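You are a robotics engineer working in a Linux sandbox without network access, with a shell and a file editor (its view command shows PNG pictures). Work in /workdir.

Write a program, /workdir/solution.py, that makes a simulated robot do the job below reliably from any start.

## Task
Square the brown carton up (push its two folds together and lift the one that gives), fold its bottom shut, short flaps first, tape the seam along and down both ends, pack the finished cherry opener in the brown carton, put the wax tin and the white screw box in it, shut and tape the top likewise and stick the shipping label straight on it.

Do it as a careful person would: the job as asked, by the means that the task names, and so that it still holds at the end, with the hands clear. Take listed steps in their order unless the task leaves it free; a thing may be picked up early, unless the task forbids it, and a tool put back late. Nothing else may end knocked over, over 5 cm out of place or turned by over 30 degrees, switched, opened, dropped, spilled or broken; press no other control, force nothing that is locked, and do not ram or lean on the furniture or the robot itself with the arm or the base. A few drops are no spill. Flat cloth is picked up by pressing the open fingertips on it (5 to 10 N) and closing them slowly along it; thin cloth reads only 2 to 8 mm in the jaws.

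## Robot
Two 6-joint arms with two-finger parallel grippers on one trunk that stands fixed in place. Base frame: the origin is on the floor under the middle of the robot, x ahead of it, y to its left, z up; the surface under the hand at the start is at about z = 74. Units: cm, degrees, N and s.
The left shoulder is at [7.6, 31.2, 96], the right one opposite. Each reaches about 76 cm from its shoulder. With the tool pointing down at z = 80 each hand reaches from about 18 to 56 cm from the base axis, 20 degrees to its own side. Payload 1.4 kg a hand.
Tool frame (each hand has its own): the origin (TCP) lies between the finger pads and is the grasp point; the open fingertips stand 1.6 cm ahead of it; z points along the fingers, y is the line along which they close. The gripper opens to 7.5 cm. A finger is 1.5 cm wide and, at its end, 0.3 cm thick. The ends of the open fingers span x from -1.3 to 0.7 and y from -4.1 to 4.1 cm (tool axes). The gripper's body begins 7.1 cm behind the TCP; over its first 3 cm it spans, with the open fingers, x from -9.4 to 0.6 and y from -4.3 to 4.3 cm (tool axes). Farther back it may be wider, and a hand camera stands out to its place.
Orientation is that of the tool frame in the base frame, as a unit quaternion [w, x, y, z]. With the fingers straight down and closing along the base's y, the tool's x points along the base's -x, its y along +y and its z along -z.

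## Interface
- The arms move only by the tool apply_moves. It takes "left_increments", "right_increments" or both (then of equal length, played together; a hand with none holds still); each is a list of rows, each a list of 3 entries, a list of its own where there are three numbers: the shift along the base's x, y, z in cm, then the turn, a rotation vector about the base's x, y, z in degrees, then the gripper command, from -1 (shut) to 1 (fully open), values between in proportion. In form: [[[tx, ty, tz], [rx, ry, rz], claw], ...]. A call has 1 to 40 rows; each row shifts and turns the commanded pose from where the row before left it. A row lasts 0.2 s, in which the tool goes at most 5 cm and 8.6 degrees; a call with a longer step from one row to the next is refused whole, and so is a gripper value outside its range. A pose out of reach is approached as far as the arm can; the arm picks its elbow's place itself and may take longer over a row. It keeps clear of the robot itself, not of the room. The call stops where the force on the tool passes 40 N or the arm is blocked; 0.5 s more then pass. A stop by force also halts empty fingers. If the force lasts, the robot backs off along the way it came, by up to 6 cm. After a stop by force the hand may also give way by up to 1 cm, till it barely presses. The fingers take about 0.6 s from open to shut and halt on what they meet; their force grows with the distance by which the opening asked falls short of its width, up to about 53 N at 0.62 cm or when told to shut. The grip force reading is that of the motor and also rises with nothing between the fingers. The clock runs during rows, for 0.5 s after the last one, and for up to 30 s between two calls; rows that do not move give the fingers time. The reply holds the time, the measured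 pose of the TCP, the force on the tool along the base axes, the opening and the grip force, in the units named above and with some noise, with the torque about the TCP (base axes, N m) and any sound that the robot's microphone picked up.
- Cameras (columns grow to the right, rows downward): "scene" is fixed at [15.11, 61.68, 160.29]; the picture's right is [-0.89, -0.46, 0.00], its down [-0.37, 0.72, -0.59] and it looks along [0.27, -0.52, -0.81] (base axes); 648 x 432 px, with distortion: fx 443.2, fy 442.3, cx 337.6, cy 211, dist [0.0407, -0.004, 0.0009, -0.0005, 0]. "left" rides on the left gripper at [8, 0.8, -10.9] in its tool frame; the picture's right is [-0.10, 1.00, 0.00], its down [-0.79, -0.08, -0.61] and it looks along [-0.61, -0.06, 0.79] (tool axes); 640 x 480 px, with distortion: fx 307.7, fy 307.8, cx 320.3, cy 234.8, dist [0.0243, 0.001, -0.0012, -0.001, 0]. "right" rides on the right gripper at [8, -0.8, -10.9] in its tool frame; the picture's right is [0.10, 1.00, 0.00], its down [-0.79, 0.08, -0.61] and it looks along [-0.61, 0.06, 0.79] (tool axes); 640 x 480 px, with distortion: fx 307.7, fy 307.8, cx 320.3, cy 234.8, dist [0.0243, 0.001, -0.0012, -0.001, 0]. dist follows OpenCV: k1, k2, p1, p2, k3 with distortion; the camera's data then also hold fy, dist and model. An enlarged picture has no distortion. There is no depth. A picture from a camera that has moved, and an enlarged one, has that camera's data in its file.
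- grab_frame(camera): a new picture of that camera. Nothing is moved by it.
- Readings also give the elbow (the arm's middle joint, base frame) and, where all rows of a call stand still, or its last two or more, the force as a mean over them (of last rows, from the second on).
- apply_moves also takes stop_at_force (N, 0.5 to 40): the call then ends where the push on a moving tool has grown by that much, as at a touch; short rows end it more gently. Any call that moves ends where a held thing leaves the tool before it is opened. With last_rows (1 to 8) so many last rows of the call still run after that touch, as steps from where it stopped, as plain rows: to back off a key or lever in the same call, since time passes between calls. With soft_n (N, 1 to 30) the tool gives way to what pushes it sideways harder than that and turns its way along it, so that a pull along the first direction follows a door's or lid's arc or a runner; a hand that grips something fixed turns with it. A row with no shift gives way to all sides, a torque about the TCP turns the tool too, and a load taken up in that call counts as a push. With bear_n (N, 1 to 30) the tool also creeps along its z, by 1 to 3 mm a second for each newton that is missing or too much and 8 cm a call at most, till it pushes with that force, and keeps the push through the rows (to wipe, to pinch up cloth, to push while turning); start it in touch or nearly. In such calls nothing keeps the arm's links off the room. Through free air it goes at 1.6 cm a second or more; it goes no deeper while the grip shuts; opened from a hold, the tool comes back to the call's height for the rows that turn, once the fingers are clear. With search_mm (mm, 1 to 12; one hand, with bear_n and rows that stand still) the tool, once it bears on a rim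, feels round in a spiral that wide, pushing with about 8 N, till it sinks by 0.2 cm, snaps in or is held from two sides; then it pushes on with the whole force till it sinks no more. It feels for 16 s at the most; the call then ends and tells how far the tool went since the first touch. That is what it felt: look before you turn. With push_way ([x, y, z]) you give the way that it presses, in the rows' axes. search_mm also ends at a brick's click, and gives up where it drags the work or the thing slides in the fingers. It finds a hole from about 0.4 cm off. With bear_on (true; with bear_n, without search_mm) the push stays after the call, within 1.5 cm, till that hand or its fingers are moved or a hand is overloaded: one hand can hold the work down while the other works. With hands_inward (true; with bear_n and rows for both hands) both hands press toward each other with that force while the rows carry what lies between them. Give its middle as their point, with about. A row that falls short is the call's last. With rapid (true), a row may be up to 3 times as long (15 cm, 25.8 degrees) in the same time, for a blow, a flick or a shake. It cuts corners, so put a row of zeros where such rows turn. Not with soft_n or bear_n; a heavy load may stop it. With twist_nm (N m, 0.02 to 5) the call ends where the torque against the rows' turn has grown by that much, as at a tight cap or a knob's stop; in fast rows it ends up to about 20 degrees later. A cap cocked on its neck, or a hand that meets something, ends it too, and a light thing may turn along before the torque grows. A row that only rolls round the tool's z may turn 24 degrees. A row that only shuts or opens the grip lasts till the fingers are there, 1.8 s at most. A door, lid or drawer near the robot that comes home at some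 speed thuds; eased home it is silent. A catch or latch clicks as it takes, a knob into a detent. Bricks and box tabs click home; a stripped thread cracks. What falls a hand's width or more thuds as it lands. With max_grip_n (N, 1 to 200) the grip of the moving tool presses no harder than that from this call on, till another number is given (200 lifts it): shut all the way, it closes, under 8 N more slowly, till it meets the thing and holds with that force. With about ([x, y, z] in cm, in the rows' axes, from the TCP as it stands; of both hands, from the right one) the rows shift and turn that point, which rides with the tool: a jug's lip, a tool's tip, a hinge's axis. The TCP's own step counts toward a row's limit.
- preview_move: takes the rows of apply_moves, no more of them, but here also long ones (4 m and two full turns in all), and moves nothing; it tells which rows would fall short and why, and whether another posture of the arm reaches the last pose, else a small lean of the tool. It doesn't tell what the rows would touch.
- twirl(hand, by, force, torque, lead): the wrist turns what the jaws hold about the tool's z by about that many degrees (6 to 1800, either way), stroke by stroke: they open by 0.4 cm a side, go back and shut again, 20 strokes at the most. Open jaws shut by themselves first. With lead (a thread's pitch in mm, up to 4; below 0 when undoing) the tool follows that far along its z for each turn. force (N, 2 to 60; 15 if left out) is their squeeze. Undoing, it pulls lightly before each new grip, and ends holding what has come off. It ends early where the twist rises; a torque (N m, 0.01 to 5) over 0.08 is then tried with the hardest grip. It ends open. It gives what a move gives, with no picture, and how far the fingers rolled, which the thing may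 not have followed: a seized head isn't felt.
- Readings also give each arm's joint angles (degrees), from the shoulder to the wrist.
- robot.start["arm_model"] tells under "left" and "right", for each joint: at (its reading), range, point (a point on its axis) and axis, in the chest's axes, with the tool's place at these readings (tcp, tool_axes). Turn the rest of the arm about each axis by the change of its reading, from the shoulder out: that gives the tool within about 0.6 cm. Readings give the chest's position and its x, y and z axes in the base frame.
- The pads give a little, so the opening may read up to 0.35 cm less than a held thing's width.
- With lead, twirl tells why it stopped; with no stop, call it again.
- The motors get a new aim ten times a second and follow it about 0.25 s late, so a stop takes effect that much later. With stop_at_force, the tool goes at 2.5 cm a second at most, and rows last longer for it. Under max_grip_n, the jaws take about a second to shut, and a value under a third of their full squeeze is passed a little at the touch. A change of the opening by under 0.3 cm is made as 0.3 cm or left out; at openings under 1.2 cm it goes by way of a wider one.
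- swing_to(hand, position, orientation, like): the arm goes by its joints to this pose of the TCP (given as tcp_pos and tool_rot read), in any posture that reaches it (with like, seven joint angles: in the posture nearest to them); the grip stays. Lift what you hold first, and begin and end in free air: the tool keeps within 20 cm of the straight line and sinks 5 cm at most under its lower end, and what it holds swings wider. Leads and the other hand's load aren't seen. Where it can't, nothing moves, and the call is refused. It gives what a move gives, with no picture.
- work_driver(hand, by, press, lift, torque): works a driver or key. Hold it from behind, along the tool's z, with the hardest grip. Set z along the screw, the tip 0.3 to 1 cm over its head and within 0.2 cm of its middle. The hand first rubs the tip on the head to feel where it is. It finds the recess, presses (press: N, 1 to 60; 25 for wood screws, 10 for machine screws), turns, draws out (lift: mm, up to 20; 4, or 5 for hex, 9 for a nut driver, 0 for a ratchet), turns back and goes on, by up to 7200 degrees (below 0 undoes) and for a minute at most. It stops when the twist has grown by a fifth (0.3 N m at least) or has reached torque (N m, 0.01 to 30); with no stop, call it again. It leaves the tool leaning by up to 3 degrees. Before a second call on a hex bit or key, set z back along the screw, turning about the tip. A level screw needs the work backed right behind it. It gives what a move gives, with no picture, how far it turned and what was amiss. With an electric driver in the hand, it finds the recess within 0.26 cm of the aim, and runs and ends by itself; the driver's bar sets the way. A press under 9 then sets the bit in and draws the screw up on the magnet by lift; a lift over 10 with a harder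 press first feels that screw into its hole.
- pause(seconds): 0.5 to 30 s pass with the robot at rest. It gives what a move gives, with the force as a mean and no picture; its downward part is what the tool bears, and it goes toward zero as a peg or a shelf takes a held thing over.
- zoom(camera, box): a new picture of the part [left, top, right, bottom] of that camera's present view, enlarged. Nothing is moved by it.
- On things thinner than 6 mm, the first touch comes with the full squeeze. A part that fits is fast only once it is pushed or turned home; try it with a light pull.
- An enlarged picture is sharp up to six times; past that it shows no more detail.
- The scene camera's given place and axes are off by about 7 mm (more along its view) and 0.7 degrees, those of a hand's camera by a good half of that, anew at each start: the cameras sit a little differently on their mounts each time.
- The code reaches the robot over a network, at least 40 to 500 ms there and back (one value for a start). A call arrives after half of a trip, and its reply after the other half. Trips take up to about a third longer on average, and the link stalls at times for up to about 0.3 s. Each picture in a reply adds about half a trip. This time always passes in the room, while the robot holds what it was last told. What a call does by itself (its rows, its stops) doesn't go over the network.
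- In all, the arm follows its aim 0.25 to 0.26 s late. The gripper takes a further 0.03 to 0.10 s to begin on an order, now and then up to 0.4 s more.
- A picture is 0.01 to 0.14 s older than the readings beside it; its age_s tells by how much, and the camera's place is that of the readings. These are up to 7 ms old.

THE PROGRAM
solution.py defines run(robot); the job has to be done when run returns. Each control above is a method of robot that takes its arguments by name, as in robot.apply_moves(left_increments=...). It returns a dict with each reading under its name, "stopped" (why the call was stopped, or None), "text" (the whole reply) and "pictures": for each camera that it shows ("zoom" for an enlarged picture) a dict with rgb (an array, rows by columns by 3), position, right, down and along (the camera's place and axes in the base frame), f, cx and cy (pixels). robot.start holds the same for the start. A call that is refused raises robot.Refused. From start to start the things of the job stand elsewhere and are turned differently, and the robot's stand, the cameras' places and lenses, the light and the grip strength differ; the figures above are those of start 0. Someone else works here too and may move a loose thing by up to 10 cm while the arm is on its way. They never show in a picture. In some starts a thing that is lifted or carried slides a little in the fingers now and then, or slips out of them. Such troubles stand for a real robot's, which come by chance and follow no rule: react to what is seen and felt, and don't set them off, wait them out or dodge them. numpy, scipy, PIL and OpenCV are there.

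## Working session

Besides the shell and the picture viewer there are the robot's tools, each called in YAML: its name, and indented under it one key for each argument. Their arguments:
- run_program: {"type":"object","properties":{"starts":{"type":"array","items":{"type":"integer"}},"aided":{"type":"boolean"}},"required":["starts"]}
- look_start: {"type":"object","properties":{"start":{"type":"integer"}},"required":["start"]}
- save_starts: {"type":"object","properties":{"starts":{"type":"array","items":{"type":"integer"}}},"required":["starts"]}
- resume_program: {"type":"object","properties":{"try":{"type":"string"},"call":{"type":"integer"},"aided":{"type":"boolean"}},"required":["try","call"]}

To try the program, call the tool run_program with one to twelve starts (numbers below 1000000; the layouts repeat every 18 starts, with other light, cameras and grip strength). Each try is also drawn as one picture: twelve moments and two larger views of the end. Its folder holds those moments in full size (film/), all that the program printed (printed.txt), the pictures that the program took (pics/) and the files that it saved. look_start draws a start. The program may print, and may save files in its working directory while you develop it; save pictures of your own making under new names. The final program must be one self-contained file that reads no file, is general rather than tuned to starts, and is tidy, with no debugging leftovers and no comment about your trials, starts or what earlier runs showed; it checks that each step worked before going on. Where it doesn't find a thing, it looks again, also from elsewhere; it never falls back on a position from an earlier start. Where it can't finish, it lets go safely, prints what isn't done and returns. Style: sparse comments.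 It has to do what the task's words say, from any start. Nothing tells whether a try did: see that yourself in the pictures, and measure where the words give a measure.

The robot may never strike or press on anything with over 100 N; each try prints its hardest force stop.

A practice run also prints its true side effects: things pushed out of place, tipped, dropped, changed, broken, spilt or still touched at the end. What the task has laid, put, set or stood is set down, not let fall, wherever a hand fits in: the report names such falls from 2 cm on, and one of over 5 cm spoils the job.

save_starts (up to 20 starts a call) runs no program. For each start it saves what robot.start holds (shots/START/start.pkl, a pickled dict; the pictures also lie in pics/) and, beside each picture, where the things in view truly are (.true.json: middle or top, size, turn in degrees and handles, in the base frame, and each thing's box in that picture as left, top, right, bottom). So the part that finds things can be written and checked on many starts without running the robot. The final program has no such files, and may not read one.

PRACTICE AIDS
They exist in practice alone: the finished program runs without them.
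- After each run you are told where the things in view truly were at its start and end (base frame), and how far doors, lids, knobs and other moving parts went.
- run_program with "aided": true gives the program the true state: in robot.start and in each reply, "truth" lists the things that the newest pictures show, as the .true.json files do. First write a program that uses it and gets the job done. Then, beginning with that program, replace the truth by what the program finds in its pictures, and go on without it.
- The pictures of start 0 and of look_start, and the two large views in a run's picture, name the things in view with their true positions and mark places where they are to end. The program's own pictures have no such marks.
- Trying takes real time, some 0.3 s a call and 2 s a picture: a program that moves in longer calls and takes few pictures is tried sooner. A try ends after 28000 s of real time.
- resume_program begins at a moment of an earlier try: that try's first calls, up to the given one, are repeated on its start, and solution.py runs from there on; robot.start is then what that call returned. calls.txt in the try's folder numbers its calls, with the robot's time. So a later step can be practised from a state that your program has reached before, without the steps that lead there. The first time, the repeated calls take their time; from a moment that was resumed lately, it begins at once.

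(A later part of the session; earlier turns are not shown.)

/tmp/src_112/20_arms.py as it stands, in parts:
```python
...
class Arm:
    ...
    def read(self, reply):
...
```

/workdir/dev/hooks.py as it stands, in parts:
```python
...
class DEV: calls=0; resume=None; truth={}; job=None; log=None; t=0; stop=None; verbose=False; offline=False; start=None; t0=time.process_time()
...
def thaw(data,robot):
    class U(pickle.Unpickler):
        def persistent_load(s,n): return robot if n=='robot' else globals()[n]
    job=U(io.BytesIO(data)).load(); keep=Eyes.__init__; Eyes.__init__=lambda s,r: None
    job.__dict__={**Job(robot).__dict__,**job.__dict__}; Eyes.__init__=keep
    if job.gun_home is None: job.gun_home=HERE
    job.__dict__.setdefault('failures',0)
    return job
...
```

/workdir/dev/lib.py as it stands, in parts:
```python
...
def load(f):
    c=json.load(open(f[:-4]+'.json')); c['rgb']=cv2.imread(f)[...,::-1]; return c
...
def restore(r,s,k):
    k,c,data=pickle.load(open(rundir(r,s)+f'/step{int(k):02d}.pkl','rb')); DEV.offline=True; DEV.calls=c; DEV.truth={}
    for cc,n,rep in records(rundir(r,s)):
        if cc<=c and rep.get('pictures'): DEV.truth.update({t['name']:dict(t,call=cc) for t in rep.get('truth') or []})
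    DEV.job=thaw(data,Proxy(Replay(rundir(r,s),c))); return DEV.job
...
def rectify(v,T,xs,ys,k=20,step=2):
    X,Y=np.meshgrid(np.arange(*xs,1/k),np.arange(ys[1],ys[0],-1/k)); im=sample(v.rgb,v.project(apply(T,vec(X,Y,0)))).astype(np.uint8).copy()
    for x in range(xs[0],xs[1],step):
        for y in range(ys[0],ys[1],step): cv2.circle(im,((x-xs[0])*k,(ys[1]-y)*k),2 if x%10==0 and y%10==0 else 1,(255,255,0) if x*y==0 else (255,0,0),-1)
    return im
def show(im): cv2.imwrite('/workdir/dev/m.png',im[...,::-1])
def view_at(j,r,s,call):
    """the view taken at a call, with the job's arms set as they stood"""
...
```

```bash
cd /workdir; cat > /tmp/a.py <<'E'
exec(open('/workdir/dev/lib.py').read())
j0=restore(112,262,12); j=DEV.job=thaw(pickle.load(open('/tmp/j262.pkl','rb')),j0.robot)
v=view_at(j,112,262,675); w=view_at(j,112,262,663)
show(np.vstack([rectify(x,j.place['gun'],(-32,6),(-4,14),24) for x in (v,w)]))
E
dev/py /tmp/a.py; sed -n 1,80p dev/mock.py | cut -c1-230
```

```text
exec(open('/workdir/dev/lib.py').read())
DEV.offline=True; say=lambda *a: None
class Mock:
    def __init__(s):
        s.P={n:links(k,vec(5+5*k,-25,95,55,0,0))[-1] for n,k in(('left',1),('right',-1))}; s.w={'left':7.5,'right':7.5}; s.rows=s.thick=0; s.job=None; s.start=s.rep(); s.worst=(9,)
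    def rep(s):
        r=dict(stopped=None,text='',pictures={})
        for n,P in s.P.items():
            q=Rotation.from_matrix(P[:3,:3]).as_quat(); r[n+'_tool_rot']=[q[3],*q[:3]]; r[n+'_tcp_pos']=pos(P); r[n+'_opening']=s.w[n]
            r['pictures'][n]=dict(f=307,cx=4,cy=3,rgb=np.zeros((6,8,3),np.uint8),position=apply(P,vec(8,0,-10.9)),right=along(P,EY),along=along(P,vec(-.61,0,.79)))
        return r
    def apply_moves(s,**k):
        for a in s.job.arms:
            s.P[a.name]=a.goal; s.w[a.name]=max(a.width,HEFTS[a.load.name].widths[0] if a.load else s.thick)
        s.rows+=max(len(v) for n,v in k.items() if 'incr' in n)+3; return dict(s.rep(),sent=[a.goal for a in s.job.arms],heard='rip')
    def pause(s,**k): return s.rep()
def world(k):
    T=layout(k); W={}
    def F(n): return on_table((*T[n]['centre'][:2],T[n]['yaw']))
    g=F('blue tape gun')
    W['table']=g@rz(-10)@at(11.1,36.85); W['gun']=g@at(14.1,-5.1)
    W['leaflet']=F('leaflet')@rz(90)@at(-9.65) if 'leaflet' in T else g@rz(-10)@at(23,36)
    W['opener']=F('finished cherry opener')@rz(180); W['tin']=F('wax tin'); W['label']=F('shipping label')@rz(90); W['box']=F('white screw box')
    c=T['brown carton']; return W,vec(*apply(on_table((*c['centre'][:2],c['yaw']+90)),-8.2*EY)[:2],c['yaw']+90)
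LOG=[]
def mock(k):
    r=Mock(); j=r.job=DEV.job=Job(r); W,c=world(k)
    for n,P in W.items(): j.note(n,P)
    j.room['top']=[TABLE_TOP]; j.room['feeder']=placed(W['label'],[FEEDER]); j.state=np.r_[c,FLAT,0,0,0,0]; j.note_carton(); j.home=W['gun']
    return j
Job.snap=lambda s,a: None
Job.fit_carton=lambda s,v,state,turns,*a,**k: (state.copy(),1)
Job.locate=lambda s,*a,**k: True
Job.see_load=lambda s,*a: None
Job.see_label=lambda s: True
Mock.Refused=KeyError
def _grasp(s,arm,name,old=Job.grasp):
    s.robot.thick=HEFTS[name].widths[0]; old(s,arm,name); s.robot.thick=0
Job.grasp=_grasp
def shown(v,c,p): return np.zeros(p.shape[:-1])+(np.arange(len(p))<2)[:,None],np.ones(p.shape[:-1])
@wrap(Job,'hand_over')
def _(go,s,g,*a):
    go(); t=s.other(g); r=s.rate(t,t.goal[None],skip=('arms',))[0]
    if r<WARN or os.environ.get('HO'): LOG.append(f'ho{r:.1f} {ints(t.q)}')
@wrap(Job,'carry')
def _(go,s,spot,turns):
    r,ways=s.plan_carry(s.state[:3],spot,turns)
    if r<WARN: LOG.append(f'carry{r:.1f}'+''.join(why(s,a,P,push=F,skip=('carton','arms'),width=OPEN) for a,P,F in ways))
    go()
def choose(s,arm,ways,cost=0,**how):
    r,k=s.best(arm,ways,cost,**how); name=sys._getframe(1).f_code.co_name
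    if r<WARN: LOG.append(f'{name}:{arm.name[0]}{r:.1f}'+why(s,arm,ways[k],**how))
    return k
def why(s,arm,P,skip=(),room=2.5,push=0*EZ,point=TIP,**how):
    P=P.reshape(-1,4,4); q,m=arm.solve(P,push,point); c={n:s.clearance(arm,q,skip=[x for x in list(s.room)+['arms'] if x!=n],**how)/room for n in ['self']+list(s.room)+['arms'] if n not in skip}; c['joint']=m/12
    n=min(c,key=lambda n:c[n].min()); i=c[n].argmin(); return f'({n}@{i}'+(f' q{np.minimum(q[i]-JOINT_LOW,JOINT_HIGH-q[i]).argmin()+1}' if n=='joint' else '')+')'
Motion.choose=choose; WARN=.5
_move=Motion.move
def move(s,*ways,**o):
    name=sys._getframe(1).f_code.co_name
    for a,P,F,p in ways:
        how=dict(skip=['carton','arms']+SKIP+(list(HEFTS) if name in('pick','grip','put') else []),touch=list(s.room),room=1.5,push=F,point=p); r=s.rate(a,P,**how).min()
        if r<WARN-.4: LOG.append(f'{name}>{a.name[0]}{r:.1f}'+why(s,a,P,**how))
    _move(s,*ways,**o)
Motion.move=move; SKIP=[]
def trial(f,ks=range(18)):
    for k in ks:
        j=mock(k); LOG.clear(); t=time.time()
        try: f(j)
        except Trouble as e: LOG.append(f'!! {e} '+'<'.join(x.name for x in traceback.extract_tb(e.__traceback__)[:1:-1]))
        print(k,' '.join(dict.fromkeys(map(str,LOG))),f'| {j.robot.rows*.2:.0f}s cpu{time.time()-t:.0f}',flush=True)
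KS=[int(a) for a in sys.argv[1:]] or range(18)
Job.sight_label=lambda s,a,p: p
```

View /workdir/dev/m.png

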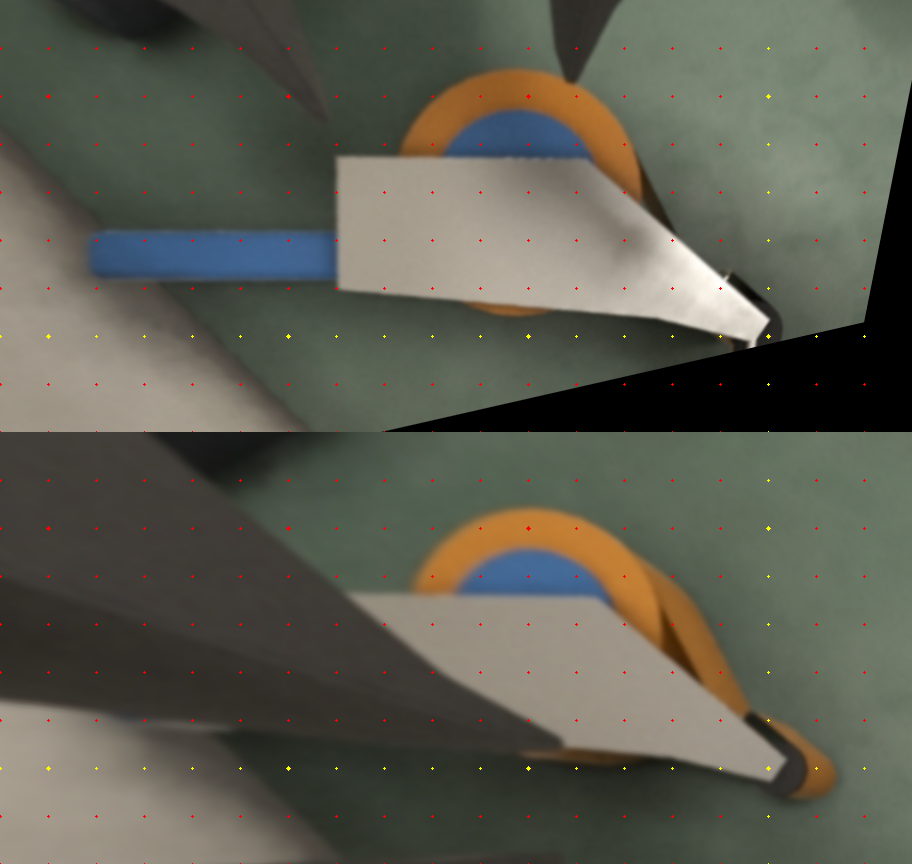

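```bash
cd /workdir && wc -l src/*.py && cat src/80_pack.py
```

```text
   145 src/10_geo.py
   393 src/20_arms.py
   183 src/30_vision.py
   110 src/40_things.py
   195 src/50_eyes.py
   377 src/60_carton.py
   155 src/70_hands.py
   250 src/75_tape.py
   139 src/80_pack.py
   102 src/85_label.py
    81 src/90_job.py
  2130 total


# ---------------------------------------------------------------- packing

FLOOR = 2 * BOARD
RESTS = at([2.1, 8.1, -8.7], 0, 1.9)  # flat places on the opener, clear of where the short flaps swing
BETWEEN_NUTS = 5.6  # the opening that fits between the opener's bracket and its thumb nuts
FAR_OUT = 62
HEIGHTS = vec(26, 22, 19, 16, 12, 8, 4, 1.5)


def grips_on(name):
    """Grips in a thing's frame, with the hand leaning toward its camera, and what each costs."""
    if name == "opener":
        spin, tilt = grid((0, 180), (0, -12, -24))
        return at(-3.5, 0, 3.6) @ rz(spin) @ ry(180 - tilt), np.abs(tilt) ** 0.5 / 5
    spin, askew, tilt, short = grid(np.arange(0, 360, 90), np.arange(-42, 43, 7), (0, 10, 20, 30, 40, 48, 54), (0, 1, 2))
    cost = (tilt / 80) ** 2 + (short * 2 if name == "tin" else short / 4 + (askew / 35) ** 2 + spin % 180 / 600)
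    return at(z=1.8 + 0.5 * ramp(tilt, 45, 54)) @ rz(spin + askew) @ at(-short) @ ry(180 - tilt), cost


class Packing(Tape):
    """Lowers the opener to the carton's floor, and sets the small things on it."""

    def way_in(self, arm, name, grip):
        """The best way from above the flaps down to a free place, and its rating. High up, the hand leans toward its shoulder."""
        spots, askew = [FLOOR * EZ], vec(0)
        if name != "opener":
            spots, askew = pos(self.packed["opener"] @ RESTS), vec(0, -10, 10)
        if "tin" in self.packed:
            tin = pos(self.packed["tin"])
            spots = [p for p in spots if norm(p - tin) > 5.3] + [tin + TIN_HIGH * EZ] * int(abs(tin[1]) < 5.5)
        places = on_table(self.state) @ np.concatenate([at(*p) @ rz(askew - 90 * arm.side - yaw(grip)) for p in spots])
        how = dict(room=1, skip=("arms", name), touch=("top",))
        cost = np.repeat(np.abs(spots) @ (0, 0.07, 0.4), len(askew))
        below, k = self.best(arm, at(z=HEIGHTS[-2:]) @ places[:, None] @ grip, cost, **how)
        pitch, slant, level = (a[:, None] for a in grid(np.arange(0, 25, 6), np.arange(0, 31, 6), (2, 6, 10)))
        share, middle = ramp(HEIGHTS, level, HEIGHTS[0]), at(*pos(places[k]))
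        ways = at(0, 0.5 * arm.side * (HEIGHTS > 10), HEIGHTS) @ middle @ rx(-arm.side * slant * share) @ ry(-pitch * share) @ inv(middle) @ places[k] @ grip
        above, k = self.best(arm, ways[:, :-2], (pitch + slant)[:, 0] / 300, **how)
        return above if name == "opener" else min(above, below + 0.5), ways[k]

    def plan_packing(self, name):
        """How well a thing can be packed from where it lies, by which hand, and what each grip then costs."""
        grips, cost = grips_on(name)
        kinds = np.round(grips[:, 2, 2] + (grips[:, 1, 1] if name == "opener" else 0), 3)
        plans = []
        for arm in self.arms:
            inward = np.zeros(len(grips))
            for kind in set(kinds):
                grip = grips[kinds == kind][cost[kinds == kind].argmin()]
                arm.load = Load(name, inv(grip), *HEFTS[name][2:])
                inward[kinds == kind] = self.way_in(arm, name, grip)[0]
                arm.load = None
            total = cost + np.clip(0.6 - inward, 0, 1)
            plans.append(((self.rate_grips(arm, name, self.place[name] @ grips) - total).max(), arm, total))
        return max(plans, key=lambda plan: plan[0])

    def draw_near(self, arm, name):
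        """Drag a small thing that lies too far out for the jaws, by the fingertips on its top."""
        (s, c), pull = sincos(np.arange(-40, 41, 10)[:, None]), vec(0, 0, 4, 8, 8)
        tracks = at(-c * pull, s * pull) @ self.place[name]
        track = tracks[np.argmax(self.gap(apply(tracks, corners(KINDS[name].bulk)), (name,)).clip(max=5).sum(1) + 4 * c[:, 0])]
        askew, tilt, roll, aside = grid(np.arange(-42, 43, 7), np.arange(40, 71, 5), np.arange(-100, 101, 20), (-1, 0, 1))
        hands = at(-0.7, aside, TIN_HIGH + 0.3) @ rz(askew) @ ry(180 - tilt) @ rz(roll) @ BY_TIP
        ways = at(z=[3, 0, 0, 0, 3]) @ at(*pos(track).T) @ hands[:, None]
        way = ways[self.choose(arm, ways, np.abs(aside) / 4, width=0, skip=("arms",), touch=(name,), room=1.5)]
        self.travel(arm, way, 0)
        self.settle(arm)
        self.move(arm.way(way, np.outer([0, 4, 4, 4, 0], -EZ)), step=0.7)
        self.find(name, arm)

    def take_up(self, name):
        """Pick a thing up for packing; one that lies awkwardly is first set down in a handier place."""
        spot, grips = pos(self.find(name, self.left)), grips_on(name)[0]
        if min(distance(spot, solid) for solid in self.room["carton"]) < 11 and self.plan_packing(name)[0] < -0.5:
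            self.see_carton()
            self.slide_carton(self.best_spot(self.state[:2] + 5 * unit(self.state[:2] - spot[:2]), self.turns), 1)
        for tries in range(3):
            merit, arm, cost = self.plan_packing(name)
            if self.place[name][0, 3] > FAR_OUT and self.rate_grips(arm, name, self.place[name] @ grips).max() < -1:
                self.draw_near(arm, name)
                merit, arm, cost = self.plan_packing(name)
            self.pick(arm, name, grips, cost, BETWEEN_NUTS if name == "opener" else OPEN)
            if merit > 0.25 or tries == 2:
                return arm
            x, y, spin = grid(np.arange(-15, 13, 3), np.arange(-12, 13, 3), (0, -25, 25))
            places, good = at(x, y) @ self.place[name] @ rz(spin), np.argsort(cost)[:60]
            merits = (self.rate_grips(arm, name, places[:, None] @ grips[good]) - cost[good]).max(1)
            tight = np.maximum(3 - self.gap(apply(places, corners(KINDS[name].bulk)), ()), 0)
            self.put(arm, places, tight + norm(vec(x, y, spin / 5), axis=1) / 80 - merits)

    def pack(self, name):
        arm = next((arm for arm in self.arms if arm.load), None)
        if not arm:
            if name not in self.room and self.see_inside(name):
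                return
            if name == "opener":
                self.see_carton()
                self.centre_carton()
            arm = self.take_up(name)
        self.lower_in(arm, name)
        if not self.see_inside(name):
            raise Trouble(f"the {name} is not in the carton")

    def lower_in(self, arm, name):
        self.see_carton()
        if name == "opener":
            self.see_load(arm, [self.snap(arm)])
        rating, way = self.way_in(arm, name, inv(arm.load.pose))
        if rating < -0.5 - self.daring:
            raise Trouble(f"the {name} does not go in as it is held")
        self.travel(arm, way)
        for poses in np.split(way, [2, 4]):
            self.settle(arm)
            self.move(arm.way(poses), step=1)
            if (arm.pose - arm.goal)[2, 3] > 1.2:
                self.move(arm.way(way[way[:, 2, 3] > arm.goal[2, 3]][::-1]))
                raise Trouble(f"the {name} caught on the carton")
        self.settle(arm)
        self.shift(arm, -HEIGHTS[-1] * EZ, step=1)
        self.let_go(arm, min(arm.opening + 2, OPEN))
        del self.room[name]
        self.move(arm.way(way[::-1]))

    def see_inside(self, name):
        """Whether a patch of the thing's colour shows in the carton; its place there is noted."""
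        floor, spots = on_table(self.state), vec(*np.meshgrid(np.arange(-7.5, 8, 0.5), np.arange(-14, 14.5, 0.5)), FLOOR + 3)
        colour, views = {"opener": cherry, "tin": lemon_or_glare, "box": white_or_blue}[name], []
        free = name == "opener" or distance(spots, placed(self.packed["opener"], [BRACKET])[0]) > 0.3
        for arm in self.arms:
            views.append(self.look(arm, apply(floor, spots[::56, ::30].reshape(-1, 3)), (30, 42), EZ, 14, ("carton",)))
            share = cv2.blur(shown(views, colour, apply(floor, spots))[0] * free, (7, 7), borderType=cv2.BORDER_CONSTANT)
            if share.max() > 0.6:
                lengthwise = at(z=FLOOR) @ rz(90 * np.sign(yaw(self.place[name])))
                self.packed[name] = lengthwise if name == "opener" else at(*spots[share > share.max() - 0.1].mean(0) - 1.1 * EZ)
                self.note_carton()
                return True
        return False
```

```bash
cd /workdir && cat src/75_tape.py
```

```text
# ---------------------------------------------------------------- taping

def handle_grips(x, side, tilt=0, spin=0):
    return at(x, HANDLE_Y, GUN_RISE) @ rx(side) @ ry(tilt) @ rz(spin)


def within_reach(side, poses):
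    q, spare = joints(side, poses)
    return (np.minimum(q - JOINT_LOW, JOINT_HIGH - q).min(-1) > 14) & (spare > 2)


def room_between(left, right):
    """The gap between the two hands as they hold the handle by these grips and open; none if their wrists cannot do it."""
    (left, right), wide, shut = np.broadcast_arrays(left, right), hand_balls(6), hand_balls(2.2)
    gap = np.min([ball_gap(apply(left, one[:, :3]), one[:, 3], apply(right, other[:, :3]), other[:, 3])
                  for one, other in ((wide, shut), (shut, wide), (shut, shut))], 0)
    heading, dip, roll = grid(np.arange(-120, 31, 25), np.arange(40, 166, 25), np.arange(0, 360, 30))
    hands = at(27, 0, 112) @ rz(heading) @ ry(dip) @ rz(roll)
    across = (inv(left) @ right)[gap > 0.5]
    gap[gap > 0.5] *= np.any([within_reach(-1, hand @ across) for hand in hands[within_reach(1, hands)]], 0)
    return gap


@cache
def passing_grips():
    """Grips for handing the gun over; and for each hand, how many passes lead from them to a usual one."""
    grips, hand = handle_grips(*grid((-18.8, -22.5, -26.6), np.arange(0, 360, 90), (0, 40, 90), (0, 180))), hand_balls(6)
    grips = grips[ball_gap(apply(grips, hand[:, :3]), hand[:, 3], ROLL_BALLS[:, :3], ROLL_BALLS[:, 3]) > 1]
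    grips = np.array([*GUN_GRIPS.values(), *grips[(grips[:, 0, 2] < 0.9) | (grips[:, 0, 3] < -26)]])
    fits, passes = room_between(grips[:, None], grips) > 1.1, np.full((2, len(grips)), 9)
    passes[[1, 0, 1], [0, 1, 2]] = 0
    for _ in range(3):
        passes = np.minimum(passes, np.where([fits, fits.T], passes[::-1, None] + 1, 9).min(2))
    return grips, passes


# The gun goes from the table to the right hand, to the left hand, and the other way round to the right hand again.
ON_TABLE, LIFTED, FOR_LEFT, FOR_RIGHT, AWRY = range(5)
GUN_GRIPS = {LIFTED: at(z=-0.6) @ handle_grips(-22, 180, 0, 180), FOR_LEFT: handle_grips(-26.6, 0), FOR_RIGHT: handle_grips(-18.8, 180)}

# Stations of one strip, up an end wall and along the seam: outward from the middle, and upward from the hinges.
STRIP = np.vstack([vec(LONG / 2 + BOARD, [-5.3, -3.1, -0.9]), vec([11.6, 8.9, 6.2, 3.5, 0.8, -2], BOARD / 2)])
ON_WALL, HELD_BY_TAPE = 3, 6
ROLLER_RADIUS, ROLLER_FORCE = 1.2, 5.5
HANGING = ry(90) @ at(z=-GUN_RISE)


class Tape(Hands):
    """Tapes a seam in two overlapping strips: each hand does its own end, while the other holds the flaps down."""

    def __init__(self, robot):
        super().__init__(robot)
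        self.gun_home, self.gun_in_use, self.bare = HERE, False, {}

    @property
    def gun_stage(self):
        for stage, arm in zip(GUN_GRIPS, (self.right, self.left, self.right)):
            if arm.load and norm(pos(arm.load.pose @ GUN_GRIPS[stage])) < 3 and norm(rotvec(arm.load.pose @ GUN_GRIPS[stage])) < 45:
                return stage
        return AWRY if self.left.load or self.right.load else ON_TABLE

    @staticmethod
    def lifting_grips():
        """Grips from above, leaning as far as the roll lets the fingers, and what each costs."""
        ahead, up, tilt = grid((0, 0.5, 1, 1.5, 2), (0, 0.5, 1, 1.4), np.arange(0, 25, 3))
        grips, hand = at(ahead, 0, up) @ GUN_GRIPS[LIFTED] @ ry(tilt), hand_balls(4.8)
        clear = (distance(apply(grips, hand[:, :3]), ROLL) - hand[:, 3]).min(1) > 0
        return grips[clear], (np.abs(ahead - 0.5) / 20 + up / 3 + tilt / 60)[clear]

    def next_grips(self, giver, grips):
        """The grips that the other hand may take the gun by, and what each costs after each of the giver's."""
        others, passes = passing_grips()
        return others, passes[int(giver is self.left)] + 6 * np.maximum(1.1 - room_between(*(grips[..., None, :, :], others)[::giver.side]), 0)

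    def lift_gun(self):
        """With the right hand in the usual way if that can be done, else with either hand in a way that lets it pass the gun on."""
        x, side, askew, tilt, spin = grid((-21, -22.5, -24), np.arange(0, 360, 90), (0, -12, 12), np.arange(-30, 41, 10), (0, 180))
        odd, cost = handle_grips(x, side + askew, tilt, spin) @ at(z=-0.3), 2.5 + np.abs(askew) / 30 + np.abs(tilt) / 80 - (x + 22.5) / 8

        def merit(option):
            arm, grips, cost, width = option
            return (self.rate_grips(arm, "gun", self.place["gun"] @ grips, width) - cost).max()

        options = [(self.right, *self.lifting_grips(), 4.8)]
        if merit(options[0]) < -2:
            options += [(arm, odd, cost + self.next_grips(arm, odd)[1].min(1) / 2, 5.8) for arm in self.arms]
        arm, *how = max(options, key=merit)
        self.pick(arm, "gun", *how)

    def gun_places(self):
        """Where the gun may be put back, and what each place costs."""
        x, y, spin = grid((0, 1, 2), (-1, 0, 1, 3), (0, -12, 12))
        return at(x, y) @ self.gun_home @ at(*GUN_MIDDLE) @ rz(spin) @ at(*-GUN_MIDDLE), norm(vec(x, y, spin / 5), axis=1) / 5

    def grip_for(self, stage):
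        """The grip for a stage; the right hand's first one must let it lay the gun back."""
        if stage != LIFTED:
            return GUN_GRIPS[stage]
        (grips, cost), (places, far) = self.lifting_grips(), self.gun_places()
        return grips[np.argmax((self.rate_grips(self.right, "gun", places @ grips[:, None], 4.8) - far).max(1) - cost)]

    def bring_gun(self, stage):
        for _ in range(9):
            if self.gun_stage == stage:
                return
            giver, then = self.left if self.left.load else self.right, self.gun_stage + np.sign(stage - self.gun_stage)
            if self.gun_stage == ON_TABLE:
                self.lift_gun()
            elif self.gun_stage == AWRY:
                grips, cost = self.next_grips(giver, inv(giver.load.pose))
                dip = 55 if inv(giver.load.pose)[0, 3] < -28 else -15  # held by its very end, the gun must hang
                self.hand_over(giver, self.meeting_places((18, -10, 104, 0, dip, 0), (36, 10, 124, 360, 90, 360)), grips[cost < cost.min() + 0.5])
            elif then == ON_TABLE:
                self.put(giver, *self.gun_places())
            else:
                self.hand_over(giver, self.meeting_places((14, 0, 110, -8, -15, 90), (30, 6, 124, 24, 95, 90)), [self.grip_for(then)])
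        raise Trouble("the tape gun could not be brought into the right grip")

    def meeting_places(self, low, high):
        x, y, z, swing, pitch, roll = self.random.uniform(low, high, (4000, 6)).T
        return at(x, y, z) @ rz(swing) @ ry(pitch) @ rx(roll) @ inv(handle_grips(-23, 0))

    def hold(self, arm, name, grip):
        if name == "gun" and not self.gun_in_use:
            self.gun_home, self.gun_in_use = self.place[name] if self.gun_astray() else self.gun_home, True
        super().hold(arm, name, grip)

    def gun_astray(self):
        moved = inv(self.gun_home) @ self.place["gun"]
        return norm(apply(moved, GUN_MIDDLE) - GUN_MIDDLE) > 4.3 or norm(rotvec(moved)) > 24

    def see_tape(self):
        """Note which stations of the two strips are no more orange than the card beside them."""
        ends = [self.look(arm, apply(self.mouth, vec([-7, 7, 0, 0], arm.side * vec(15, 15, 15, -3), [0, 0, -7, 0])), (24, 36),
                          vec(-0.1, arm.side, 0.9), 25, ("carton",)) for arm in self.arms]
        views = self.see_carton(LONG_FLAPS, glances=ends)
        for arm, end in zip(self.arms, ends):
            points = apply(self.mouth, vec(np.c_[[-1, 1, -5, 5]], arm.side * STRIP[:, 0], np.maximum(STRIP[:, 1], -4.8)))
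            votes = 0
            for view in views:
                tone, seen = shown([view], lambda red, yellow, bright: red + yellow, points)
                seen[:, :ON_WALL] *= view is end
                votes += (seen[:2] * seen[2:] * np.clip(tone[:2] - tone[2:] - 0.12, -0.12, 0.3)).sum(0)
            self.bare[arm.name] = (votes < 0) | (self.state[LONG_FLAPS].min() < 75)

    def make_room_to_tape(self):
        spots = np.c_[self.state[:3], grid(np.arange(31, 43), np.arange(-4, 7, 2), (0, 5))]
        moved = on_table(spots) @ inv(on_table(self.state))
        merit = np.minimum(self.gap(apply(moved, edge_points(self.room["carton"]))) / 2, self.footing(spots.T) / 1.5).clip(max=1)
        for arm, stage in zip(self.arms, (FOR_LEFT, FOR_RIGHT)):
            way = self.gun_poses(arm, 0, *STRIP.T, np.arange(len(STRIP)) < ON_WALL, 1) @ GUN_GRIPS[stage]
            way = np.concatenate([way, at(z=11) @ way[-1:], at(z=-3) @ way[::3]])
            merit = np.minimum(merit, self.rate(arm, moved[:, None] @ way, skip=("arms", "carton")).min(1))
        for k in np.argsort(norm(spots.T - (*WORK_SPOT, 0), axis=1) / 50 - merit):
            if merit[0] > min(merit[k] - 0.2, 0.6):
                return
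            if self.plan_carry(self.state[:3], spots[:, k], self.turns)[0] > 0.2:
                return self.carry(spots[:, k], self.turns)

    def tape_seam(self):
        if self.gun_stage == ON_TABLE:
            if "gun" not in self.room:
                self.find("gun", self.right)
            self.see_tape()
            self.make_room_to_tape()
        for arm, stage in zip(self.arms, (FOR_LEFT, FOR_RIGHT)):
            if self.bare[arm.name][:-1].any():
                self.bring_gun(stage)
                self.lay_strip(arm)
        self.lay_gun_back()
        self.see_tape()
        if any(bare[:-1].any() for bare in self.bare.values()):
            raise Trouble("the seam is not taped all along")

    def lay_gun_back(self):
        if self.gun_in_use and self.gun_astray():
            self.bring_gun(FOR_LEFT)
        self.bring_gun(ON_TABLE)
        self.find("gun", self.right)
        self.gun_in_use = self.gun_in_use and self.gun_astray()

    def tidy_gun(self):
        if self.gun_in_use and self.gun_stage == ON_TABLE:
            self.find("gun", self.right)
        if self.gun_in_use:
            self.lay_gun_back()
        if self.gun_in_use:
            raise Trouble("the tape gun is not back in its place")

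    def gun_poses(self, arm, aside, out, up, on_wall, gap):
        """The gun with its roller over points of the carton; on_wall is 1 on the end wall and 0 on top."""
        spots = vec(aside, out, up) + vec(0, on_wall, np.logical_not(on_wall)) * (vec(gap) + ROLLER_RADIUS)
        tilt = np.where(on_wall, -4, 10 - 3 * np.asarray(gap))
        return self.mouth @ at(spots[..., 0]) @ rz(90 - 90 * arm.side) @ at(0, *spots.T[1:]) @ rx(tilt) @ HANGING

    def roller_way(self, arm, aside, out, up, on_wall, gap=0, force=0, drag=0):
        push = along(self.mouth, -vec(0, arm.side * np.maximum(on_wall, drag), np.logical_not(on_wall)) * vec(force))
        return arm.way(self.gun_poses(arm, aside, out, up, on_wall, gap) @ inv(arm.load.pose), push, apply(arm.load.pose, GUN_RISE * EZ))

    def holder_poses(self, arm, out, up):
        return self.mouth @ at(0, arm.side * np.asarray(out), up) @ lean(arm, 90, 38)

    def rips(self, *ways):
        """Follow ways with the roller; whether tape was heard to come off the roll."""
        self.heard = ""
        for way in ways:
            self.move(way, step=0.7)
        return "rip" in self.heard

    def lay_strip(self, arm):
        holder, bare = self.other(arm), self.bare[arm.name]
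        self.travel(arm, self.gun_poses(arm, 0, 18, 4, 1, 0) @ inv(arm.load.pose))
        self.see_carton(LONG_FLAPS)
        roll = corners(placed(arm.pose @ arm.load.pose, [ROLL]))
        self.see_load(arm, [self.look(holder, roll, (22, 36), vec(x * arm.side, holder.side, 0.3), 20, ("carton",)) for x in (0.15, 0.7)])
        if self.gun_stage == AWRY:
            raise Slipped("the tape gun has slid in the hand")
        self.travel(holder, self.holder_poses(holder, 4, 8), 6.2)
        self.settle(holder)
        self.move(holder.way(self.holder_poses(holder, 4, [4, 2, 0.3]), np.outer([1, 8, 16], -EZ)), step=0.8)

        aside = 0
        self.move(self.roller_way(arm, aside, STRIP[0, 0], [3, STRIP[0, 1]], 1, 1.5))
        self.settle(arm)
        for k, station in enumerate(STRIP):
            on_wall = int(k < ON_WALL)
            first = station if k == 0 else vec(14, station[1]) if k == ON_WALL else STRIP[k - 1]
            if k == ON_WALL:
                self.move(self.roller_way(arm, aside, [STRIP[0, 0]] * 2 + [14], [-0.5, 2.4, 0], [1, 1, 0], [0, 0.2, 1.2]), step=0.7)
                self.settle(arm)
            if k == HELD_BY_TAPE:
                self.move(holder.way(self.holder_poses(holder, [4, 19], [4, 5])))
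                self.note_carton(FLAPS, 90)
            land = [self.roller_way(arm, aside, *first, on_wall, 0, [0, ROLLER_FORCE])] * (k in (0, ON_WALL))
            if not self.rips(*land, self.roller_way(arm, aside, *station, on_wall, 0, ROLLER_FORCE, 0.1)) and bare[k]:
                aside = self.seek_seam(arm, aside, first, station, on_wall)
            bare[k] = False
        self.bare[holder.name][-2:] = False
        self.move(self.roller_way(arm, aside, *STRIP[-1], 0, [0, 11]), step=1.2)
        holder.idle = True

    def seek_seam(self, arm, aside, first, last, on_wall):
        """Roll a stretch again, farther and farther to each side, till the tape takes."""
        stretch = np.array([last, last, first, first, first, last]).T
        for offset in aside + vec(1, -1, 2, -2) * (-1 if aside > 0 else 1):
            if self.rips(self.roller_way(arm, offset, *stretch, on_wall, vec(0, 1, 1, 0, 0, 0), vec(0, 0, 0, 0, 1, 1) * (ROLLER_FORCE + 1))):
                return offset
        return aside
```

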